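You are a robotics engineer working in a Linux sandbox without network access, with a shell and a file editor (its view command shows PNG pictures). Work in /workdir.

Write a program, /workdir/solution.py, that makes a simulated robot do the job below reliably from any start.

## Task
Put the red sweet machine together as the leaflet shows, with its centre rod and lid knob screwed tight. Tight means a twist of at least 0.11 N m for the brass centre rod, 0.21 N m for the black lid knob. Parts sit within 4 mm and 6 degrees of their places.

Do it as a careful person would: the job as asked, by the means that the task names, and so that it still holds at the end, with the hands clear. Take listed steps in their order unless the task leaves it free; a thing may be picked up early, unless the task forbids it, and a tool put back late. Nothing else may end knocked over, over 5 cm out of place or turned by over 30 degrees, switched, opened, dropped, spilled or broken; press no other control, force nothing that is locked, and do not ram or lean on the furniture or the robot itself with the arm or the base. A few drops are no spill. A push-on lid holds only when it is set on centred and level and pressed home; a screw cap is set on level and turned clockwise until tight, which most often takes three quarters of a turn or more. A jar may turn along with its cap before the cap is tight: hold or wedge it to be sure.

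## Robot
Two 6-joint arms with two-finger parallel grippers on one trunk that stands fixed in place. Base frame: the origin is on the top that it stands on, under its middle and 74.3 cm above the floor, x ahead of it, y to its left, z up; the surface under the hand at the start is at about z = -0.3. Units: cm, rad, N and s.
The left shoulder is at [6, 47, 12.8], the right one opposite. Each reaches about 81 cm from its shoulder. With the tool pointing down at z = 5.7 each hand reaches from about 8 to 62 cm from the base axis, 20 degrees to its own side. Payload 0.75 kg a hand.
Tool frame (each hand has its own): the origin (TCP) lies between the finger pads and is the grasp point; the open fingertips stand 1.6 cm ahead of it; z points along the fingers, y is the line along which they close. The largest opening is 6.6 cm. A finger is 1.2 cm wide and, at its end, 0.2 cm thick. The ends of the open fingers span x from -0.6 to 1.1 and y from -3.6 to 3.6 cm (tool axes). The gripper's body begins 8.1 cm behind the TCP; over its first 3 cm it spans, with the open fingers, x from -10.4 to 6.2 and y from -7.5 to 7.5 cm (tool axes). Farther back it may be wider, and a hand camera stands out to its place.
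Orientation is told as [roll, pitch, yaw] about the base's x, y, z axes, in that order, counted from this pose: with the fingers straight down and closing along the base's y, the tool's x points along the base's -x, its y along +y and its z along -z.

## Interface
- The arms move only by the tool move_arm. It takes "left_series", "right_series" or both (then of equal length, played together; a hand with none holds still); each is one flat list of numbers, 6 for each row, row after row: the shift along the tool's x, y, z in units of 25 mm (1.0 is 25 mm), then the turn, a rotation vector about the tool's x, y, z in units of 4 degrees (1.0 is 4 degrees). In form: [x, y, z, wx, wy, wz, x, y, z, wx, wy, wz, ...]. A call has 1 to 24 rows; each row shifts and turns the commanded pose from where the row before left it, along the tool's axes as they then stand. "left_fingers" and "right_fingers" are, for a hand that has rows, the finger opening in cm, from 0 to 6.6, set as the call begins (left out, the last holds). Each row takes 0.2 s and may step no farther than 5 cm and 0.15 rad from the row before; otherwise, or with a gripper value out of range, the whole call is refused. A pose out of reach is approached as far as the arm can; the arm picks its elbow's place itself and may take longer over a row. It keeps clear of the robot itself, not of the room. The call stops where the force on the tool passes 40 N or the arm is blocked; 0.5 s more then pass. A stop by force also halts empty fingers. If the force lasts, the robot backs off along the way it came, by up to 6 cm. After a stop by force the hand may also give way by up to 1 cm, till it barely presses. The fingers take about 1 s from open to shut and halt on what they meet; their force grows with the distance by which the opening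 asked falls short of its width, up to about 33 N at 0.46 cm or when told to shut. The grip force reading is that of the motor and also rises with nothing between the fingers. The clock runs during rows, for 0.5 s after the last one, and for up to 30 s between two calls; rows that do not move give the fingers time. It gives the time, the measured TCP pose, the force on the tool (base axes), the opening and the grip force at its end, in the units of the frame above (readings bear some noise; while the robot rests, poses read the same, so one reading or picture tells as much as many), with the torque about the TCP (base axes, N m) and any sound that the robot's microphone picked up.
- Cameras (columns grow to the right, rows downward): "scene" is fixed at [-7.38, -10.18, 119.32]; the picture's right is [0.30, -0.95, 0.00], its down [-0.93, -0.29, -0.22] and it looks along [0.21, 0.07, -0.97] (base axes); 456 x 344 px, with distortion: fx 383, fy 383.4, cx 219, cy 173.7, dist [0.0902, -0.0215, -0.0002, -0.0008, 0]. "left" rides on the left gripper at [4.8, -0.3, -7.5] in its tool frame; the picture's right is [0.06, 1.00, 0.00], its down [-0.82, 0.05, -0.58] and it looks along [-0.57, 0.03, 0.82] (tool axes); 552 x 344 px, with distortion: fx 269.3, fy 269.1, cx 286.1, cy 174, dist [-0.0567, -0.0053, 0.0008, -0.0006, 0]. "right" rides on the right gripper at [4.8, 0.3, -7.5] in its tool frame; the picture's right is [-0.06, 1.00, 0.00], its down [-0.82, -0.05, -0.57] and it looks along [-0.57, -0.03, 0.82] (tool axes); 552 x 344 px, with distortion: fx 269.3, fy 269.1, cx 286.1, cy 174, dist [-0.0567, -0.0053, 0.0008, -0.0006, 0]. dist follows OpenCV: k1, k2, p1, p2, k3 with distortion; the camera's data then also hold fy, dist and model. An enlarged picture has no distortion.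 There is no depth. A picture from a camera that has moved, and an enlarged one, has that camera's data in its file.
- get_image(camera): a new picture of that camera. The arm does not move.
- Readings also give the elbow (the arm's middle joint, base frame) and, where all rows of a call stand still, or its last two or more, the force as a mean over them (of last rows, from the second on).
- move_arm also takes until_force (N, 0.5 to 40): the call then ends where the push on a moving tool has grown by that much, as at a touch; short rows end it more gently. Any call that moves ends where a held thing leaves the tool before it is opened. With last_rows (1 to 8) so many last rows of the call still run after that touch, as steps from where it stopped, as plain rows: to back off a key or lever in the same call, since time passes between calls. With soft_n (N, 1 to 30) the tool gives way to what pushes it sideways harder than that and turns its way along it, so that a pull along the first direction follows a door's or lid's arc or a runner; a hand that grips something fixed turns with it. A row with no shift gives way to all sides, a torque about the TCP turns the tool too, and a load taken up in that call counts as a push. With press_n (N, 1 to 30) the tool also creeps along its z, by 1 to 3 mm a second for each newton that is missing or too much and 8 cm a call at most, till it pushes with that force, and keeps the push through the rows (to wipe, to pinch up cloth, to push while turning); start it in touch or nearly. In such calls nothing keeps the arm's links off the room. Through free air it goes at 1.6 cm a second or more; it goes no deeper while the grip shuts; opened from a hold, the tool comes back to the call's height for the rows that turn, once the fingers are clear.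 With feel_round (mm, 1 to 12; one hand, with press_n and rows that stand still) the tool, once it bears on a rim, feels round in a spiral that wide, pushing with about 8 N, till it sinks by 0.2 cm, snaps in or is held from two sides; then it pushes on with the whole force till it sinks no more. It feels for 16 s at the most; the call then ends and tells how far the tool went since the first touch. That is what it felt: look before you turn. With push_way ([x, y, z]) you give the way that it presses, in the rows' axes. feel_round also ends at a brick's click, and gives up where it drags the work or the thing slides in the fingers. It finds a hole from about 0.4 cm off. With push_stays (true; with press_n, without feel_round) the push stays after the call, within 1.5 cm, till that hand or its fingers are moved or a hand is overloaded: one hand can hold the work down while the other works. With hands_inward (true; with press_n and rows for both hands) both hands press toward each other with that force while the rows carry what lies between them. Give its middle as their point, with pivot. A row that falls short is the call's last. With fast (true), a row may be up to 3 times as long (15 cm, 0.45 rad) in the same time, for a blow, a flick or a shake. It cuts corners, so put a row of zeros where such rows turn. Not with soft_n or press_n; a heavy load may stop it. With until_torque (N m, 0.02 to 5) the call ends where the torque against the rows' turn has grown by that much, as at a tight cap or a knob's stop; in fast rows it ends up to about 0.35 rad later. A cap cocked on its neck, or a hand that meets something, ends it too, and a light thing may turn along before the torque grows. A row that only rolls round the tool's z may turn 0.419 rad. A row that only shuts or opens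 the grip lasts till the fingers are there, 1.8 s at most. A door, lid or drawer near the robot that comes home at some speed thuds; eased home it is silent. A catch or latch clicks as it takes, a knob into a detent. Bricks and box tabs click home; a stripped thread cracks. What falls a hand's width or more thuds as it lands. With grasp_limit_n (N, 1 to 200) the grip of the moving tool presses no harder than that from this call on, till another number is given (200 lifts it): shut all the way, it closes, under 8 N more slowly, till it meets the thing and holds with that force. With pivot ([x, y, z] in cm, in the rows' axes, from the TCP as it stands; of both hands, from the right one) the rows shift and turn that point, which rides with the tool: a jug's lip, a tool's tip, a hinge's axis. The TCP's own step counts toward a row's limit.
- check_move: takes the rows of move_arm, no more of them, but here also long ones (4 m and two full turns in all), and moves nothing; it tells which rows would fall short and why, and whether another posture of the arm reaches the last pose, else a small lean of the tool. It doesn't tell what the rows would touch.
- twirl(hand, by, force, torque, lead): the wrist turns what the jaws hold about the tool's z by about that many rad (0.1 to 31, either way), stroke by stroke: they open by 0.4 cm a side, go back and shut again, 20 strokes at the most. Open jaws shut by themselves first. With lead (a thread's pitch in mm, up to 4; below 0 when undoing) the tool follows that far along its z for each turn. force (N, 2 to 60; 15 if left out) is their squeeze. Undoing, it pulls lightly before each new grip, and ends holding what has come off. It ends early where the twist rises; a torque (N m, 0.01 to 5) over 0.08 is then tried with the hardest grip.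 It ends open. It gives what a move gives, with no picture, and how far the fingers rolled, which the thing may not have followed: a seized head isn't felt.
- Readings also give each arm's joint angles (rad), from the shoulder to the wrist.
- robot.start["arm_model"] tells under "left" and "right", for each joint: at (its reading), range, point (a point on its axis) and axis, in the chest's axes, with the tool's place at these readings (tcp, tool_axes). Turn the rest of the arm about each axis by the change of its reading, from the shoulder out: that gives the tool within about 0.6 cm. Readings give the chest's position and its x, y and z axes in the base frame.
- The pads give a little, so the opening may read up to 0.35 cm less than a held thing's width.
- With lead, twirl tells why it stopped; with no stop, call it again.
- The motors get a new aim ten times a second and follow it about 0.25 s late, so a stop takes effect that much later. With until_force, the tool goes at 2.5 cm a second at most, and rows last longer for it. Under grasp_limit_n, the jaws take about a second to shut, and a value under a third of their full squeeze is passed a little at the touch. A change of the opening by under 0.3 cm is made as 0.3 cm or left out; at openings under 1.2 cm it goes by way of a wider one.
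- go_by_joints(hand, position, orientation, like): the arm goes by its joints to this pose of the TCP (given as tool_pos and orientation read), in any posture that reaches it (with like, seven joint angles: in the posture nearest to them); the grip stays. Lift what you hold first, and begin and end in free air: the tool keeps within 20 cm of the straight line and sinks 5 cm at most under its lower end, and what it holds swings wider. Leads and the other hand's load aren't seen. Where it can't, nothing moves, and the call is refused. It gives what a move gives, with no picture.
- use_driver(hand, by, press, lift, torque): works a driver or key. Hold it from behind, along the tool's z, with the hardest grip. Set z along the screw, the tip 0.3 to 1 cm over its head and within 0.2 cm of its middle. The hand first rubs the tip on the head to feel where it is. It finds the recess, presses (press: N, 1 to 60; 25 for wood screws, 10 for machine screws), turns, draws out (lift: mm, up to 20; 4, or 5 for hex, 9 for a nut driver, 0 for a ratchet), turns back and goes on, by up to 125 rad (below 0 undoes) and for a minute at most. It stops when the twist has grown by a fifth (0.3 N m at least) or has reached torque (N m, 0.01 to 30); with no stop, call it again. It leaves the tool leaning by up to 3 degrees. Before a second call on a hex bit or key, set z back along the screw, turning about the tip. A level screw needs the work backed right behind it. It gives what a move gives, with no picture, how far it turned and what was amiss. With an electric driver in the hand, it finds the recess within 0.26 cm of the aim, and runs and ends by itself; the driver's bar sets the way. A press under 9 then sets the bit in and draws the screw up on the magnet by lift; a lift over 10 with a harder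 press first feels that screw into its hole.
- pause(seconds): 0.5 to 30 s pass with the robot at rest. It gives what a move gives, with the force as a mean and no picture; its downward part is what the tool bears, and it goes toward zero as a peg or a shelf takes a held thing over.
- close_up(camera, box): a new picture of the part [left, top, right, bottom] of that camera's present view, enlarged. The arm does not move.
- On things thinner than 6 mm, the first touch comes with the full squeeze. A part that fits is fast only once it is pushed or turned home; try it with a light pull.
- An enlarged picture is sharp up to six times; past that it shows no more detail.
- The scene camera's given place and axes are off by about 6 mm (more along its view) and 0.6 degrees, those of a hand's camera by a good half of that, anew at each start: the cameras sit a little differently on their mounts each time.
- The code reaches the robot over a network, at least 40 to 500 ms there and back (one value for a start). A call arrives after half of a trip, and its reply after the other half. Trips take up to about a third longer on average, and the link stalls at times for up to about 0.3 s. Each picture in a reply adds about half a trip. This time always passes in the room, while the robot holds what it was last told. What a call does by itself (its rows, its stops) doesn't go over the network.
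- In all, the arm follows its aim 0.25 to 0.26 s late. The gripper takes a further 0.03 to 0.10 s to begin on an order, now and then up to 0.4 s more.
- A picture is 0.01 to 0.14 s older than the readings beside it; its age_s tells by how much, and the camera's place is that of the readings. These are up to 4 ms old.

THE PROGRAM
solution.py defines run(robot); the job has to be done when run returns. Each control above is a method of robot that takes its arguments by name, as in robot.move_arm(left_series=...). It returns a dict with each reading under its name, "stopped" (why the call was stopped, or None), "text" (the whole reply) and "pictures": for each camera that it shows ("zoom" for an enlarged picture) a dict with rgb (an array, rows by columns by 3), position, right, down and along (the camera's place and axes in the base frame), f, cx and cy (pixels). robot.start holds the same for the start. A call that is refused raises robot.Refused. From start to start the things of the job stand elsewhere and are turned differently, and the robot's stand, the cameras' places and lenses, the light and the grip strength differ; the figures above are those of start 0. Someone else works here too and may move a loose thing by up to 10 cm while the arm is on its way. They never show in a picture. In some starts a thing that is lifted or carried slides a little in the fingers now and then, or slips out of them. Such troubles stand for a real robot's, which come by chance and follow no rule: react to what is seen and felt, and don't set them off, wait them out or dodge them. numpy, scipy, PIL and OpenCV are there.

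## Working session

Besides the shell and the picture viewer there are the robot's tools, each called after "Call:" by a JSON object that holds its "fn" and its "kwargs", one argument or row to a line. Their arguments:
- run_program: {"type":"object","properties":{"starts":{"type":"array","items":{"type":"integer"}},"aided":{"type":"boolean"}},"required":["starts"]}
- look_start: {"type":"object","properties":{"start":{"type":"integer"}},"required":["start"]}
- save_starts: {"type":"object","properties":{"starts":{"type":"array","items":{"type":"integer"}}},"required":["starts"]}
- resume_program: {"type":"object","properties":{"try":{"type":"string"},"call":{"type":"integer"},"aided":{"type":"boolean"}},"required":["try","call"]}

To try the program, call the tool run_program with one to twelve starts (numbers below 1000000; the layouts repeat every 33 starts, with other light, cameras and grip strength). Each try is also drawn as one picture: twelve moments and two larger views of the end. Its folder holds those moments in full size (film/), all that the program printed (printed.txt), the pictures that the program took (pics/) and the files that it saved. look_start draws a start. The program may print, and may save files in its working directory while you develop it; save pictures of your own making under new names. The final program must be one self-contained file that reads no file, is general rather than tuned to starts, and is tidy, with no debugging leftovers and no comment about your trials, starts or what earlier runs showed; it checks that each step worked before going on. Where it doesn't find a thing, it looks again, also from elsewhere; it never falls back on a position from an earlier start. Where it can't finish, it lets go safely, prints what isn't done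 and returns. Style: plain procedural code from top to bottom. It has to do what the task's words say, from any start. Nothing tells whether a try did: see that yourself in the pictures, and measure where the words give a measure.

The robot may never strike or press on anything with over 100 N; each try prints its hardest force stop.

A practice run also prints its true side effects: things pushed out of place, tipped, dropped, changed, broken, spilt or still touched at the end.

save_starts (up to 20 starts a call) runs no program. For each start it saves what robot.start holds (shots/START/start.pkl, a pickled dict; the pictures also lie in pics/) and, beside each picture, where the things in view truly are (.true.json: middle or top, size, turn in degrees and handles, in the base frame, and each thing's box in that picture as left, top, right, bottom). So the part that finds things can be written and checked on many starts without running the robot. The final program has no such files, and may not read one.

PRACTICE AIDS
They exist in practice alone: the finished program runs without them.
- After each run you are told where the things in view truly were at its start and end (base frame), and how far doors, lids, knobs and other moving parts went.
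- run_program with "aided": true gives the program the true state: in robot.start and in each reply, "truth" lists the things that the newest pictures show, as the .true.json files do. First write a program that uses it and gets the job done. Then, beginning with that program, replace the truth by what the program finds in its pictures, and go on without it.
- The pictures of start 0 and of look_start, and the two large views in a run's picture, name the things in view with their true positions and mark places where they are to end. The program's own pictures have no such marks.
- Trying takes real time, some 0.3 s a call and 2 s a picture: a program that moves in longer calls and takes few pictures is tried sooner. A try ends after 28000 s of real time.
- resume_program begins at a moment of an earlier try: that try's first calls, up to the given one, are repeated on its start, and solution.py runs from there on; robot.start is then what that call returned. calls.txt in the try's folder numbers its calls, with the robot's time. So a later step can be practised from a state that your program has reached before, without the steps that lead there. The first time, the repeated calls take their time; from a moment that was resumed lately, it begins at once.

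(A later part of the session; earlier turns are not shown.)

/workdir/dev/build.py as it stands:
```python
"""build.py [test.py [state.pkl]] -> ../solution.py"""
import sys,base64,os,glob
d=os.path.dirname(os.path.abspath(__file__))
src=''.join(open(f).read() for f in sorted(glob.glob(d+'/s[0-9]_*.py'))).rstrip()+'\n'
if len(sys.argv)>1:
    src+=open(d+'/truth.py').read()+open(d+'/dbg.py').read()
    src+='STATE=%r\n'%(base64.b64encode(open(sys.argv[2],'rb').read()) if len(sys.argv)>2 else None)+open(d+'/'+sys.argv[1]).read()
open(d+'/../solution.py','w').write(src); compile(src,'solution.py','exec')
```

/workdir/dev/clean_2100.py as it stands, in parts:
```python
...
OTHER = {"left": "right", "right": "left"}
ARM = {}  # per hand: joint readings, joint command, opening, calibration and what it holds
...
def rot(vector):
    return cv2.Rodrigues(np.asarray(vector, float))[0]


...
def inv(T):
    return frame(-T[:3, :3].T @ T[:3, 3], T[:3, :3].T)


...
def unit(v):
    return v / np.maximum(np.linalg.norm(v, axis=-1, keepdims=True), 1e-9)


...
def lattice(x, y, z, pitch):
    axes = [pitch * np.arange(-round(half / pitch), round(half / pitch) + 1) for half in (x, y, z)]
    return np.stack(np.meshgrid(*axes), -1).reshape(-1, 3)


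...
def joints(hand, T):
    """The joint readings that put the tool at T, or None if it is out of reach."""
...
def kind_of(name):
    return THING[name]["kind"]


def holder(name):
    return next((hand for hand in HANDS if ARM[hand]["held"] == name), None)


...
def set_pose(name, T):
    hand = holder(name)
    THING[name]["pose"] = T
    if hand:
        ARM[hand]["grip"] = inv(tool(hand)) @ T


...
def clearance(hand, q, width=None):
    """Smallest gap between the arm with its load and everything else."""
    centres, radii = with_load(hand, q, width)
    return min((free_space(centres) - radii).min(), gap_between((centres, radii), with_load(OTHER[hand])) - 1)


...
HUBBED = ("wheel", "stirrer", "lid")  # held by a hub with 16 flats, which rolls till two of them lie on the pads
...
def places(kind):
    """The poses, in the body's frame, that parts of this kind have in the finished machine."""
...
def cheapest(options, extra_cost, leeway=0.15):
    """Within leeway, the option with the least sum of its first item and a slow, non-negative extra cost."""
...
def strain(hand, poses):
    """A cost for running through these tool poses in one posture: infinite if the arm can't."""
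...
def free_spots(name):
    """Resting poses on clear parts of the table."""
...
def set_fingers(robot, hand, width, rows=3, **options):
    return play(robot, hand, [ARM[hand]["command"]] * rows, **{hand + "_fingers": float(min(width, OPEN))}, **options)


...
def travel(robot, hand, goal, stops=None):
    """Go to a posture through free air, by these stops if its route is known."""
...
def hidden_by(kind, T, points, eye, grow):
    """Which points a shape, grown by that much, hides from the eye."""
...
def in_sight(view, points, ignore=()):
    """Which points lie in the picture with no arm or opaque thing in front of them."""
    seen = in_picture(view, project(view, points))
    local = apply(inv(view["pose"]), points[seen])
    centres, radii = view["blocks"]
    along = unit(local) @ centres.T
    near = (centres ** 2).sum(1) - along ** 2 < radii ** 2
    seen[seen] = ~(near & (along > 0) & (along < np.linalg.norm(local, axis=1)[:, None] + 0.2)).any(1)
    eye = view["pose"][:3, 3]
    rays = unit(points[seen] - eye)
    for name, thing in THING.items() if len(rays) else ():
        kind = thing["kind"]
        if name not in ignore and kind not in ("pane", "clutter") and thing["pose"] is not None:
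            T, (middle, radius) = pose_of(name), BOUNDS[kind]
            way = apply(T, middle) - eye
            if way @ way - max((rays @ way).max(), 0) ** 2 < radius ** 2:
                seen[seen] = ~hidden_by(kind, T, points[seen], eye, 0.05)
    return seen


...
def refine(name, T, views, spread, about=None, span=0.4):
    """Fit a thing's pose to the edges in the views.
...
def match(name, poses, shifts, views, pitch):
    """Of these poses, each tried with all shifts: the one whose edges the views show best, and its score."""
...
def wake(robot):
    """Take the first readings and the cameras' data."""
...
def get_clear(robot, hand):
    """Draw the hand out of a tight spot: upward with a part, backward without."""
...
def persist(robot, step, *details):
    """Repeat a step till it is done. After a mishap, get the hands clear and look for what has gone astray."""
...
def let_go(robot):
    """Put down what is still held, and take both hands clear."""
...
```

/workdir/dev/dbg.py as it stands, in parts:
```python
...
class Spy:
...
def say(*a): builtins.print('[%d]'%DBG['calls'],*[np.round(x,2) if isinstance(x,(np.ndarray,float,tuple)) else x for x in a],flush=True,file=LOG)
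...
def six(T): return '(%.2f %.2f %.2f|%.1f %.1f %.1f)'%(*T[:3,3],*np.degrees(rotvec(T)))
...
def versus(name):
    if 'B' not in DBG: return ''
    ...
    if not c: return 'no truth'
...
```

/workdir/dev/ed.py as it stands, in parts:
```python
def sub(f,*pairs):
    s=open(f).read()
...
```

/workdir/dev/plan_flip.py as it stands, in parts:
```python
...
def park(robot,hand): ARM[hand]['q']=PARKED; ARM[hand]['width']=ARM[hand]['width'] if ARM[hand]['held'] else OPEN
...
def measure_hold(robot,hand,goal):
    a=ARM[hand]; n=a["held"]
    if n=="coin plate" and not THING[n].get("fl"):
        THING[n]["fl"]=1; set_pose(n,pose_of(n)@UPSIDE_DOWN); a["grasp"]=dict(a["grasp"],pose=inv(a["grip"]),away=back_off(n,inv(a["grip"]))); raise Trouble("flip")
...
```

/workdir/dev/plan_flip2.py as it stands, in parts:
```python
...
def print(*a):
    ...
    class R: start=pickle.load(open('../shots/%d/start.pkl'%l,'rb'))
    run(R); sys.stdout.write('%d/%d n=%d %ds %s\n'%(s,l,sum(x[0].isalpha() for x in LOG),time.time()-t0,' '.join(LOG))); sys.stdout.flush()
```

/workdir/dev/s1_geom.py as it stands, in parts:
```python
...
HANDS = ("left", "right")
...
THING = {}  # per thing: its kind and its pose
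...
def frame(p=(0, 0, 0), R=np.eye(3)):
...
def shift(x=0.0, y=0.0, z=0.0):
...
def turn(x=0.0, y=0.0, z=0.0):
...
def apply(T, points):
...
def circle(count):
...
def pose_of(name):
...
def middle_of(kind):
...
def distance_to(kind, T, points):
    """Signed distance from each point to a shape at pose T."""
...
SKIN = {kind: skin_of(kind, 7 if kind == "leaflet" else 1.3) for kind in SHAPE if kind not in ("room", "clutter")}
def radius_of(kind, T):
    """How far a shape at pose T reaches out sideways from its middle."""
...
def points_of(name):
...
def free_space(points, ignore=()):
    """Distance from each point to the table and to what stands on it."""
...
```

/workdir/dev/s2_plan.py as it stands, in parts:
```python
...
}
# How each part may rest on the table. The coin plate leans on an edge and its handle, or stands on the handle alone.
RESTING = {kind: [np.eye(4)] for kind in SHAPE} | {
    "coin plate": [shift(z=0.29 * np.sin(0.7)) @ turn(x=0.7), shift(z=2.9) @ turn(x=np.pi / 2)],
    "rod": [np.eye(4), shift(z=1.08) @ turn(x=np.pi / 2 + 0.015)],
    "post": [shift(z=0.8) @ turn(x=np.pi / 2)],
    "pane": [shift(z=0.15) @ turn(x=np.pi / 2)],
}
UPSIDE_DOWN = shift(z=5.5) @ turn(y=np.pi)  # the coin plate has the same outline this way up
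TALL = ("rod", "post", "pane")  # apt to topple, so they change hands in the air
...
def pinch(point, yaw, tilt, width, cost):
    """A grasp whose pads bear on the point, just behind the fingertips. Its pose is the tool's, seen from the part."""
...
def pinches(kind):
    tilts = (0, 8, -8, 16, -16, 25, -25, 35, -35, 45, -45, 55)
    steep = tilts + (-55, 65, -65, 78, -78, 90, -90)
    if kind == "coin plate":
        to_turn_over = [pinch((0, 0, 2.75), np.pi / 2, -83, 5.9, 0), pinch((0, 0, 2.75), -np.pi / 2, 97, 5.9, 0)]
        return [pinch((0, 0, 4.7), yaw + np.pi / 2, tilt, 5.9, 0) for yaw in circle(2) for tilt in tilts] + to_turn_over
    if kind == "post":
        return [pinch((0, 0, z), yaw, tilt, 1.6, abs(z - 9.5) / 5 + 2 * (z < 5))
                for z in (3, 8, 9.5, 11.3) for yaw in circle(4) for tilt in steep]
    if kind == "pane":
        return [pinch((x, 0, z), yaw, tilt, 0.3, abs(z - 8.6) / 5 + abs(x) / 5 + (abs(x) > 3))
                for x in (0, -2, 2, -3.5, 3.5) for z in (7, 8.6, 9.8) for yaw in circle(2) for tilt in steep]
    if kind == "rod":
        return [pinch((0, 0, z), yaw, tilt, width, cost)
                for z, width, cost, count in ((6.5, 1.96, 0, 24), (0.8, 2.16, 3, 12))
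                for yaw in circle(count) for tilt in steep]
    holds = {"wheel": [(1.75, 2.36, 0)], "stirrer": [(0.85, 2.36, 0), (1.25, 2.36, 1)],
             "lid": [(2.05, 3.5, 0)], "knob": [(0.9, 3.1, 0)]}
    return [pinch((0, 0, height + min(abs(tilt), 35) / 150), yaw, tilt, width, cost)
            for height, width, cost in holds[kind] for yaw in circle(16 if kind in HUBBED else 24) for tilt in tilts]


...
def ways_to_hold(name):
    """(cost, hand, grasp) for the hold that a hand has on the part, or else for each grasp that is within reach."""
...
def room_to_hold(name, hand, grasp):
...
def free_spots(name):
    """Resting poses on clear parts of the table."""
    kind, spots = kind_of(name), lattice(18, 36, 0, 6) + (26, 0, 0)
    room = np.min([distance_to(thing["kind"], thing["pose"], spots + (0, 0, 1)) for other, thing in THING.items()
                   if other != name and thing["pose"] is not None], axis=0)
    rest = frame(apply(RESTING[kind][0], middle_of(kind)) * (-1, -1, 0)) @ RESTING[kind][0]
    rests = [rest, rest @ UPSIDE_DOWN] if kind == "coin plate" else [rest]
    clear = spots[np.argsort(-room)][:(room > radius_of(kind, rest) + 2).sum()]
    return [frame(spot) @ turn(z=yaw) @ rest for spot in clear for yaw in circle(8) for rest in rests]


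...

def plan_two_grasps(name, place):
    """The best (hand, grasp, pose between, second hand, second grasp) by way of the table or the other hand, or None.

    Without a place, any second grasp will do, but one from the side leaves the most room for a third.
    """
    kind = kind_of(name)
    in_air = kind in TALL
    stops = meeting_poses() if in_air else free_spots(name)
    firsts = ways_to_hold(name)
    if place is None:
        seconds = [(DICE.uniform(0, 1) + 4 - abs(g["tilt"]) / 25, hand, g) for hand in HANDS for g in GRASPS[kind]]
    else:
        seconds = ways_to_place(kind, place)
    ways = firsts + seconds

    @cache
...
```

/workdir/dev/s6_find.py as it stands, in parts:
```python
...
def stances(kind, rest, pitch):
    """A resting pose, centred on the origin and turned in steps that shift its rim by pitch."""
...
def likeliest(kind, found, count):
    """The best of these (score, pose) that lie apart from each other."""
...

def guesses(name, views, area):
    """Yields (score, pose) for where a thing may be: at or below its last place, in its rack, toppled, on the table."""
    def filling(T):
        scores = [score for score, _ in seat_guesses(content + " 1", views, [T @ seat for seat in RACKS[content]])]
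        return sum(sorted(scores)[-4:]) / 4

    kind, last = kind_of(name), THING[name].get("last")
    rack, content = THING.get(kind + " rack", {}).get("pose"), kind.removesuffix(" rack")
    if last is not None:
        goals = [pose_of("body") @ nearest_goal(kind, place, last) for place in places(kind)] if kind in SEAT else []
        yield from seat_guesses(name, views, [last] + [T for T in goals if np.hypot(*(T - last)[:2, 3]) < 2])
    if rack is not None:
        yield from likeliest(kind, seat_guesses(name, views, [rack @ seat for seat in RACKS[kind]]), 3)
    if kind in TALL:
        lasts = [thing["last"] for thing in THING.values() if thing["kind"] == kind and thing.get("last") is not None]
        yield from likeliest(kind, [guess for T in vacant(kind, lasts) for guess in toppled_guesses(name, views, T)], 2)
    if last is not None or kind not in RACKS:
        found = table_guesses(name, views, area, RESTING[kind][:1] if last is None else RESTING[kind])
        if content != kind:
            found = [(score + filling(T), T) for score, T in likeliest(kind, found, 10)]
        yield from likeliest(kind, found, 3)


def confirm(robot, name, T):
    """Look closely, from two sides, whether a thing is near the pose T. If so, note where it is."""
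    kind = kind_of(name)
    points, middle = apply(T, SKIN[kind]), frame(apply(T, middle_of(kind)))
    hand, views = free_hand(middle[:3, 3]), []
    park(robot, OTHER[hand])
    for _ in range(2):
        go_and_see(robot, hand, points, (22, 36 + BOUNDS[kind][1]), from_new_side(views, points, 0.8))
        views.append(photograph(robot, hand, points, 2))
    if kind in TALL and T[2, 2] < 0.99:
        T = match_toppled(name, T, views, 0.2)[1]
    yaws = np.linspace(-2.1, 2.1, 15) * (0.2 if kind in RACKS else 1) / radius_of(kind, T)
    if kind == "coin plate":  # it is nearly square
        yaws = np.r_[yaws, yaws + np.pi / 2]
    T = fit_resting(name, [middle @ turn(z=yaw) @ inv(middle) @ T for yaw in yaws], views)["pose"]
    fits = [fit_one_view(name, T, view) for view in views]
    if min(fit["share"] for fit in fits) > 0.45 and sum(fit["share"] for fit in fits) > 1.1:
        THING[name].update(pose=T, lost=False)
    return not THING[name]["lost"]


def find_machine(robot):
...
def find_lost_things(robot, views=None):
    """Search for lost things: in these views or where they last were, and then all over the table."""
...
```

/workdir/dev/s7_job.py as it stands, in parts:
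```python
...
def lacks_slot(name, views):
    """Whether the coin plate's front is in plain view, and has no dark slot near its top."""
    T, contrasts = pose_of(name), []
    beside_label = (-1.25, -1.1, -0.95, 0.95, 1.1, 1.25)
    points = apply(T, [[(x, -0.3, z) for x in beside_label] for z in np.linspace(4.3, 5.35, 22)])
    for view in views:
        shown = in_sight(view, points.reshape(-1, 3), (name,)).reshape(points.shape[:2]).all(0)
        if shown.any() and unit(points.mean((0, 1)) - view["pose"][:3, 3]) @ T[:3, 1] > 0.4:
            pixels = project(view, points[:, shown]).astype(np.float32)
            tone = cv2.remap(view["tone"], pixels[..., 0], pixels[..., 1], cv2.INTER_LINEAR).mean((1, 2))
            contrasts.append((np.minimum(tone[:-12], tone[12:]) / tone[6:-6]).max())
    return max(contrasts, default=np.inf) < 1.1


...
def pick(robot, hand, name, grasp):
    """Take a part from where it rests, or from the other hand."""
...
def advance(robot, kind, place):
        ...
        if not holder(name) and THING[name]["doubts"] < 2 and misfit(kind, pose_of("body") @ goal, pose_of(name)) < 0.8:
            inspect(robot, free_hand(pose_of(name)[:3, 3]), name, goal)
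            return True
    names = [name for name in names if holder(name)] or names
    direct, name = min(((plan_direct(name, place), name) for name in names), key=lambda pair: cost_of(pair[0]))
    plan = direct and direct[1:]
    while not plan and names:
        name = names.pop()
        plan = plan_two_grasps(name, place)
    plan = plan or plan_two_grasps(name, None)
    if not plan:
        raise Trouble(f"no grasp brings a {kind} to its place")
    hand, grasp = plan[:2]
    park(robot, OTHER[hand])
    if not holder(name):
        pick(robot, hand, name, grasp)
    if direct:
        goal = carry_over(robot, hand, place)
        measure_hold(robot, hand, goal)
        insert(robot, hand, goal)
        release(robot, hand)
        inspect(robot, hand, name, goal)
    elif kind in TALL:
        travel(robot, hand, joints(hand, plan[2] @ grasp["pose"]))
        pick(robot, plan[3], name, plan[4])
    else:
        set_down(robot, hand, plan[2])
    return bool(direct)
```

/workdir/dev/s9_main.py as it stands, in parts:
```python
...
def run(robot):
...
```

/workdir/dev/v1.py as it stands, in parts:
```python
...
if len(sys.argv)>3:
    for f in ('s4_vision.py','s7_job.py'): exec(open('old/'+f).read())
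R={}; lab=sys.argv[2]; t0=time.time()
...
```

View /workdir/pics/m.png

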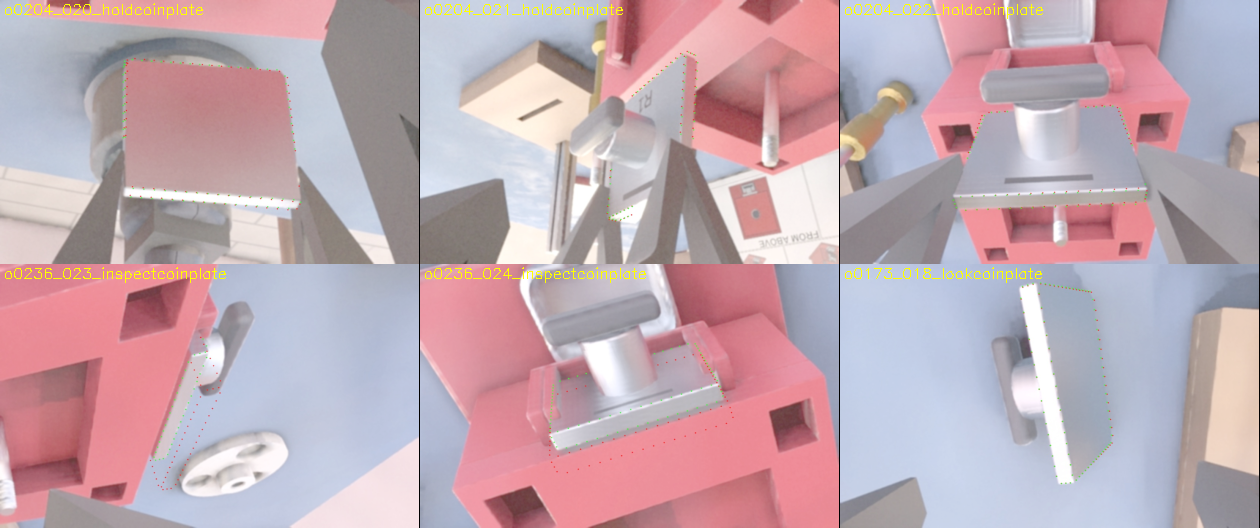

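```bash
cd /workdir/dev; mkdir -p v2100 && cp s[0-9]_*.py v2100/; cat ed.py; cat > a.py <<'EOF'
from ed import *
sub('s1_geom.py','''# How each part may rest on the table. The coin plate leans''' if 0 else 'XXXX','') if 0 else None
sub('s2_plan.py','''# How each part may rest on the table. The coin plate leans on an edge and its handle, or stands on the handle alone.
''','''# How each part may rest on the table. The coin plate leans on its handle, lies on its back or stands on its handle.
''')
sub('s2_plan.py','''    "coin plate": [shift(z=0.29 * np.sin(0.7)) @ turn(x=0.7), shift(z=2.9) @ turn(x=np.pi / 2)],
''','''    "coin plate": [shift(z=z) @ turn(x=lean) for z, lean in ((0.19, 0.7), (0.29, -np.pi / 2), (2.9, np.pi / 2))],
''')
sub('s2_plan.py','''        to_turn_over = [pinch((0, 0, 2.75), np.pi / 2, -83, 5.9, 0), pinch((0, 0, 2.75), -np.pi / 2, 97, 5.9, 0)]
        return [pinch((0, 0, 4.7), yaw + np.pi / 2, tilt, 5.9, 0) for yaw in circle(2) for tilt in tilts] + to_turn_over
''','''        from_above = [pinch((0, 0, 4.7), yaw + np.pi / 2, tilt, 5.9, 0) for yaw in circle(2) for tilt in tilts]
        from_behind = [pinch((0, 0, 2.75), np.pi / 2, -83, 5.9, 0), pinch((0, 0, 2.75), -np.pi / 2, 97, 5.9, 0)]
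        by_handle = [pinch((0, -2.5, 2.75), side * np.pi / 2, side * tilt, 4.2, 0)
                     for side in (1, -1) for tilt in (35, 45, 55, 65, 78, 90)]
        return from_above + from_behind + by_handle
''')
sub('s2_plan.py','''    rest = frame(apply(RESTING[kind][0], middle_of(kind)) * (-1, -1, 0)) @ RESTING[kind][0]
    rests = [rest, rest @ UPSIDE_DOWN] if kind == "coin plate" else [rest]
    clear = spots[np.argsort(-room)][:(room > radius_of(kind, rest) + 2).sum()]
''','''    rests = [frame(apply(rest, middle_of(kind)) * (-1, -1, 0)) @ rest for rest in RESTING[kind][:2]]
    rests += [rests[0] @ UPSIDE_DOWN] * (kind == "coin plate")
    clear = spots[np.argsort(-room)][:(room > max(radius_of(kind, rest) for rest in rests) + 2).sum()]
''')
EOF
python3 a.py
sed -e 's/if n=="coin plate" and not THING\[n\].get("fl"):/if 0:/' plan_flip.py | python3 -c "
import sys
s=sys.stdin.read()
s=s.replace('''    for h in HANDS: park(robot,h)
    return True''','''    for _ in range(100):
        T=frame((pose_of('coin plate')[:3,3]+G.uniform(-8,8,3))*(1,1,0))@turn(z=G.uniform(0,6.3))@RESTING['coin plate'][1]
        P=apply(T,SKIN['coin plate']); P[:,2]=np.maximum(P[:,2],1.1)
        if free_space(P,('coin plate',)).min()>1: break
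    THING['coin plate']['pose']=T
    for h in HANDS: park(robot,h)
    return True''')
open('plan_back.py','w').write(s)"
(timeout 550 python3 plan_back.py $(seq 0 2 40) > /tmp/p0.txt 2>&1 &  timeout 550 python3 plan_back.py $(seq 1 2 41) > /tmp/p1.txt 2>&1; wait); cat /tmp/p0.txt /tmp/p1.txt | cut -c1-150
```

```text
def sub(f,*pairs):
    s=open(f).read()
    for a,b in zip(pairs[::2],pairs[1::2]):
        assert s.count(a)==1,(f,a,s.count(a)); s=s.replace(a,b)
    open(f,'w').write(s)
def redef(f,name,new):
    """replace the top-level def"""
    import re
    s=open(f).read(); m=re.search(r'^def %s\(.*?(?=^\S|\Z)'%name,s,re.S|re.M); assert m,(f,name)
    open(f,'w').write(s[:m.start()]+(new.strip('\n')+'\n\n\n' if new else '')+s[m.end():])
0/0 n=0 3s ? ? ? ? ? ? ? ? ? ? ? ? 
   !!Stopped because no grasp brings a coin plate to its place. Not done: coin plate, wheel, stirrer, rod, post, pane, lid, knob.[('coin plate', None)
2/2 n=12 173s coR90 _ coR-35 _ coR-35 _ coR-35 _ coR-35 _ coR-35 _ coR-35 _ coR-35 _ coR-35 _ coR-35 _ coR-35 _ coR-35 _ 
   !!Stopped because a part gets no nearer to its place. Not done: coin plate, wheel, stirrer, rod, post, pane, lid, knob.[('coin plate', None)]
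4/4 n=2 1s coR-78 _ coR-35
6/6 n=2 2s coL90 _ coL-35
8/8 n=0 0s ? ? ? ? ? ? ? ? ? ? ? ? 
   !!Stopped because no grasp brings a coin plate to its place. Not done: coin plate, wheel, stirrer, rod, post, pane, lid, knob.[('coin plate', None)
10/10 n=0 1s ? ? ? ? ? ? ? ? ? ? ? ? 
   !!Stopped because no grasp brings a coin plate to its place. Not done: coin plate, wheel, stirrer, rod, post, pane, lid, knob.[('coin plate', None)
12/12 n=1 0s coL-35
14/14 n=1 0s coR55
16/16 n=1 0s coR-35
18/18 n=0 1s ? ? ? ? ? ? ? ? ? ? ? ? 
   !!Stopped because no grasp brings a coin plate to its place. Not done: coin plate, wheel, stirrer, rod, post, pane, lid, knob.[('coin plate', None)
1/1 n=12 179s coL90 _ coL90 _ coL-65 _ coR45 _ coL45 _ coL-35 _ coL-35 _ coL-35 _ coL-35 _ coL-35 _ coL-35 _ coL-35 _ 
   !!Stopped because a part gets no nearer to its place. Not done: coin plate, wheel, stirrer, rod, post, pane, lid, knob.[('coin plate', None)]
3/3 n=1 0s coR-55
5/5 n=12 84s coR-35 _ coR-35 _ coR-35 _ coR-35 _ coR-35 _ coR-35 _ coR-35 _ coR-35 _ coR-35 _ coR-35 _ coR-35 _ coR-35 _ 
   !!Stopped because a part gets no nearer to its place. Not done: coin plate, wheel, stirrer, rod, post, pane, lid, knob.[('coin plate', None)]
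7/7 n=1 0s coR-65
9/9 n=12 199s coR-78 _ coR-55 _ coR-35 _ coR-35 _ coR-35 _ coR-35 _ coR-35 _ coR-35 _ coR-35 _ coR-35 _ coR-35 _ coR-35 _ 
   !!Stopped because a part gets no nearer to its place. Not done: coin plate, wheel, stirrer, rod, post, pane, lid, knob.[('coin plate', None)]
11/11 n=1 0s coR-35
13/13 n=0 2s ? ? ? ? ? ? ? ? ? ? ? ? 
   !!Stopped because no grasp brings a coin plate to its place. Not done: coin plate, wheel, stirrer, rod, post, pane, lid, knob.[('coin plate', None)
15/15 n=1 0s coL-65
```

```bash
cd /workdir/dev; cat > a.py <<'EOF'
from ed import *
sub('s2_plan.py','''    rests = [frame(apply(rest, middle_of(kind)) * (-1, -1, 0)) @ rest for rest in RESTING[kind][:2]]
    rests += [rests[0] @ UPSIDE_DOWN] * (kind == "coin plate")
    clear = spots[np.argsort(-room)][:(room > max(radius_of(kind, rest) for rest in rests) + 2).sum()]
''','''    rest = frame(apply(RESTING[kind][0], middle_of(kind)) * (-1, -1, 0)) @ RESTING[kind][0]
    rests = [rest, rest @ UPSIDE_DOWN] if kind == "coin plate" else [rest]
    clear = spots[np.argsort(-room)][:(room > radius_of(kind, rest) + 2).sum()]
''','''for tilt in (35, 45, 55, 65, 78, 90)]''','''for tilt in (65, 78, 90, 102, 115)]''',
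'''def plan_two_grasps(name, place):''','''def plan_two_grasps(name, place, in_air):''',
'''    in_air = kind in TALL
''','')
sub('s7_job.py','''        plan = plan_two_grasps(name, place)
    plan = plan or plan_two_grasps(name, None)
''','''        plan = (kind not in TALL and plan_two_grasps(name, place, False)) or plan_two_grasps(name, place, True)
    plan = plan or plan_two_grasps(name, None, kind in TALL)
''','''    elif kind in TALL:
        travel''','''    elif plan[2][2, 3] > 10:  # it changes hands in the air
        travel''')
EOF
python3 a.py
(timeout 550 python3 plan_back.py $(seq 0 2 40) > /tmp/p0.txt 2>&1 &  timeout 550 python3 plan_back.py $(seq 1 2 41) > /tmp/p1.txt 2>&1; wait); cat /tmp/p0.txt /tmp/p1.txt | cut -c1-110
```

```text
0/0 n=2 3s coR115 coL-8
2/2 n=2 0s coR90 coL0
4/4 n=2 1s coR-78 coL8
6/6 n=2 0s coL-90 coR-16
8/8 n=0 0s ? ? ? ? ? ? ? ? ? ? ? ? 
   !!Stopped because no grasp brings a coin plate to its place. Not done: coin plate, wheel, stirrer, rod, pos
10/10 n=0 1s ? ? ? ? ? ? ? ? ? ? ? ? 
   !!Stopped because no grasp brings a coin plate to its place. Not done: coin plate, wheel, stirrer, rod, pos
12/12 n=1 0s coL65
14/14 n=2 1s coR65 coL0
16/16 n=2 1s coR-65 coL0
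18/18 n=2 1s coR-102 coL0
20/20 n=2 2s coR65 coL0
22/22 n=2 1s coL65 coR0
24/24 n=2 2s coR65 coL-8
26/26 n=2 0s coL90 coR16
28/28 n=2 1s coR65 coL0
30/30 n=2 2s coR65 coL0
32/32 n=2 0s coR65 coL0
34/1 n=2 0s coR90 coL0
36/3 n=1 0s coR78
38/5 n=2 0s coR-78 coL8
40/7 n=2 1s coL65 coR0
1/1 n=2 0s coR90 coL0
3/3 n=1 0s coR65
5/5 n=2 0s coR102 coL8
7/7 n=1 0s coR-65
9/9 n=2 1s coR-78 coL0
11/11 n=2 1s coR65 coL0
13/13 n=0 2s ? ? ? ? ? ? ? ? ? ? ? ? 
   !!Stopped because no grasp brings a coin plate to its place. Not done: coin plate, wheel, stirrer, rod, pos
15/15 n=1 0s coL-65
17/17 n=2 0s coR90 coL0
19/19 n=2 0s coR65 coL0
21/21 n=2 1s coR65 coL0
23/23 n=2 1s coR-65 coL0
25/25 n=2 1s coR-78 coL8
27/27 n=2 1s coR-78 coL0
29/29 n=2 1s coR65 coL0
31/31 n=2 1s coR-78 coL0
33/0 n=2 1s coR65 coL0
35/2 n=2 0s coR-78 coL0
37/4 n=2 1s coR78 coL0
39/6 n=2 1s coL-78 coR16
41/8 n=2 1s coR90 coL0
```

```bash
cd /workdir/dev; python3 - <<'EOF'
s=open('plan_back.py').read()
s=s.replace("    run(R); sys.stdout","""    run(R); n='coin plate'; import builtins; P=points_of(n); P[:,2]=np.maximum(P[:,2],9)
    builtins.print(pose_of(n)[:3,3].round(1),[(o,round(distance_to(t['kind'],t['pose'],points_of(n)).min(),1)) for o,t in THING.items() if o!=n and t['pose'] is not None and distance_to(t['kind'],t['pose'],points_of(n)).min()<6],[(h,g['tilt'],round(c,1),room_to_hold(n,h,g)) for c,h,g in ways_to_hold(n)])
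    sys.stdout""")
open('b.py','w').write(s)
EOF
python3 b.py 8 10 13 | cut -c1-600
```

```text
[47.5 -3.6  0.3] [('body', np.float64(5.0)), ('leaflet', np.float64(2.2))] []
8/8 n=0 0s ? ? ? ? ? ? ? ? ? ? ? ? 
   !!Stopped because no grasp brings a coin plate to its place. Not done: coin plate, wheel, stirrer, rod, post, pane, lid, knob.[('coin plate', None)]
[48.4 -5.7  0.3] [('post 2', np.float64(5.3)), ('post rack', np.float64(3.3)), ('leaflet', np.float64(5.2))] [('right', 0, 0.0, inf), ('right', 8, 0.0, inf), ('right', -8, 0.0, inf), ('right', 16, 0.2, inf), ('right', 25, 0.4, inf), ('right', 35, 0.8, inf), ('right', 45, 1.3, inf), ('right', 55, 1.9, inf), ('right', 0, 0.0, inf), ('right', 8, 0.0, inf), ('right', -8, 0.0, inf), ('right', -16, 0.2, inf), ('right', -25, 0.4, inf), ('right', -35, 0.8, inf), ('right', -45, 1.3, inf), ('right', 65, 2.6, inf), ('right', 78, 3.8, inf), ('right', 90, np.float64(5.1), inf), ('right', -65, 2.6, inf), ('
10/10 n=0 1s ? ? ? ? ? ? ? ? ? ? ? ? 
   !!Stopped because no grasp brings a coin plate to its place. Not done: coin plate, wheel, stirrer, rod, post, pane, lid, knob.[('coin plate', None)]
[28.8  8.7  0.3] [('body', np.float64(1.1))] [('right', 0, 0.0, inf), ('right', 8, 0.0, inf), ('right', -8, 0.0, inf), ('right', 16, 0.2, inf), ('right', 25, 0.4, inf), ('right', 35, 0.8, inf), ('right', 45, 1.3, inf), ('right', 55, 1.9, inf), ('right', 0, 0.0, inf), ('right', 8, 0.0, inf), ('right', -8, 0.0, inf), ('right', -16, 0.2, inf), ('right', -25, 0.4, inf), ('right', -35, 0.8, inf), ('right', -45, 1.3, inf), ('left', 65, 2.6, inf), ('right', 65, 2.6, inf), ('left', 78, 3.8, inf), ('right', 78, 3.8, inf), ('left', 90, 5.1, inf), ('right', 90, np.float64(5.6), inf), ('left', 102, 6.5, i
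13/13 n=0 2s ? ? ? ? ? ? ? ? ? ? ? ? 
   !!Stopped because no grasp brings a coin plate to its place. Not done: coin plate, wheel, stirrer, rod, post, pane, lid, knob.[('coin plate', None)]
```

```bash
cd /workdir/dev; cat > a.py <<'EOF'
from ed import *
import re
s=open('s7_job.py').read(); m=re.search(r'^def lacks_slot\(.*?(?=^\S)',s,re.S|re.M); fn=m.group(0)
open('s7_job.py','w').write(s.replace(fn,''))
fn=fn.replace('''        shown = in_sight(view, points.reshape(-1, 3), (name,)).reshape(points.shape[:2]).all(0)
        if shown.any() and unit(points.mean((0, 1)) - view["pose"][:3, 3]) @ T[:3, 1] > 0.4:
''','''        eye = view["pose"][:3, 3]
        shown = np.all([in_sight(view, row, (name,)) & ~hidden_by(name, T, row, eye, 0) for row in points], axis=0)
        if shown.any() and unit(points.mean((0, 1)) - eye) @ T[:3, 1] > 0.4:
''')
sub('s6_find.py','def confirm(',fn+'def confirm(',
'''        THING[name].update(pose=T, lost=False)
''','''        THING[name].update(pose=T, lost=False)
        if kind == "coin plate" and lacks_slot(name, views):
            set_pose(name, T @ UPSIDE_DOWN)
''',
'''def guesses(name, views, area):
    """Yields (score, pose) for where a thing may be: at or below its last place, in its rack, toppled, on the table."""
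''','''def askew_guesses(name, views, last):
    """(score, pose) for a flat part that has fallen from its last pose onto a rack or onto the edge of something."""
    kind, shifts = kind_of(name), lattice(4.2, 4.2, 1.4, 0.7)
    found = [match(name, [frame((*last[:2, 3], 1.6), rot(lean)) @ T for T in stances(kind, np.eye(4), 1.4)],
                   shifts, views, 1.0) for lean in lattice(0.36, 0.36, 0, 0.12)]
    return [(score, refine(name, T, views, (0.6, 0.6, 0.6, 0.1, 0.1, 0.1), span=0.8)["pose"])
            for score, T in likeliest(kind, found, 1)]


def guesses(name, views, area):
    """Yields (score, pose) for where a thing may be: at or below its last place, in its rack, fallen, on the table."""
''','''        yield from likeliest(kind, found, 3)

''','''        yield from likeliest(kind, found, 3)
    if kind in HUBBED and last is not None:
        yield from askew_guesses(name, views, last)

''')
EOF
python3 a.py; cat > e15.py <<'EOF'
# coin plate tipped on its back, then fitted; lid dropped onto the edge of a rack, found and picked again
G=np.random.default_rng(int(time.time()*1000)%100000)
def drop_at(robot,name,poses):
    hand=holder(name); a=ARM[hand]
    b=cheapest([(strain(hand,[T@a['grasp']['pose']])+G.uniform(0,3),T) for T in poses],lambda T: 0 if clearance(hand,joints(hand,T@inv(a['grip'])))>0.5 else np.inf)
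    if not b: raise RuntimeError('nowhere to drop')
    travel(robot,hand,joints(hand,b[1]@inv(a['grip'])))
    THING[name].update(pose=shift(*G.normal(0,1.2,2))@pose_of(name),lost=True); a['held']=None
    set_fingers(robot,hand,a['grasp']['width']+0.7,6); say('DROPPED',name,six(pose_of(name)))
    for h in HANDS: get_clear(robot,h)
    find_lost_things(robot); say('FOUND',name,six(pose_of(name)),versus(name))
def take(robot,name):
    if not holder(name):
        b=cheapest(ways_to_hold(name),lambda h,g:room_to_hold(name,h,g))
        if not b: raise RuntimeError('no grasp')
        park(robot,OTHER[b[1]]); pick(robot,b[1],name,b[2])
    return True
def test(robot):
    wake(robot); persist(robot,calibrate_arms); persist(robot,find_parts)
    try:
        n='coin plate'; persist(robot,take,n)
        drop_at(robot,n,[frame((*T[:2,3],z))@turn(z=G.uniform(0,6.3))@turn(x=-0.6) for T in free_spots(n)[:200] for z in (1,2)])
        persist(robot,advance,n,places(n)[0]); print('plate fitted')
    except (Trouble,RuntimeError) as t: print('PLATE FAILED',t); let_go(robot); THING[n].update(lost=False,pose=THING[n]['pose'] if THING[n]['pose'] is not None else THING[n]['last'])
    for i in range(2):
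        n='lid'; persist(robot,take,n); R=pose_of('post rack'); poses=[]
        for _ in range(600):
            T=R@shift(G.uniform(-14,14),G.uniform(-18,18),G.uniform(3.5,6))@turn(z=G.uniform(0,6.3))
            d=distance_to('post rack',R,np.array([[*T[:2,3],1]]))[0]; P=apply(T,SKIN[n]); P[:,2]=2.5
            if 0<d<5.5 and free_space(P,(n,'post rack')).min()>1.5: poses.append(T)
        drop_at(robot,n,poses); print('lid found',six(pose_of(n)))
    persist(robot,take,n); let_go(robot); print('lid put back')
def run(robot):
    try: test(Spy(robot))
    except Exception: builtins.print('\n'.join(l for l in traceback.format_exc().splitlines() if '^^' not in l and 'lambda' not in l)[-300:])
EOF
python3 build.py e15.py
```

```text
(no output)
```

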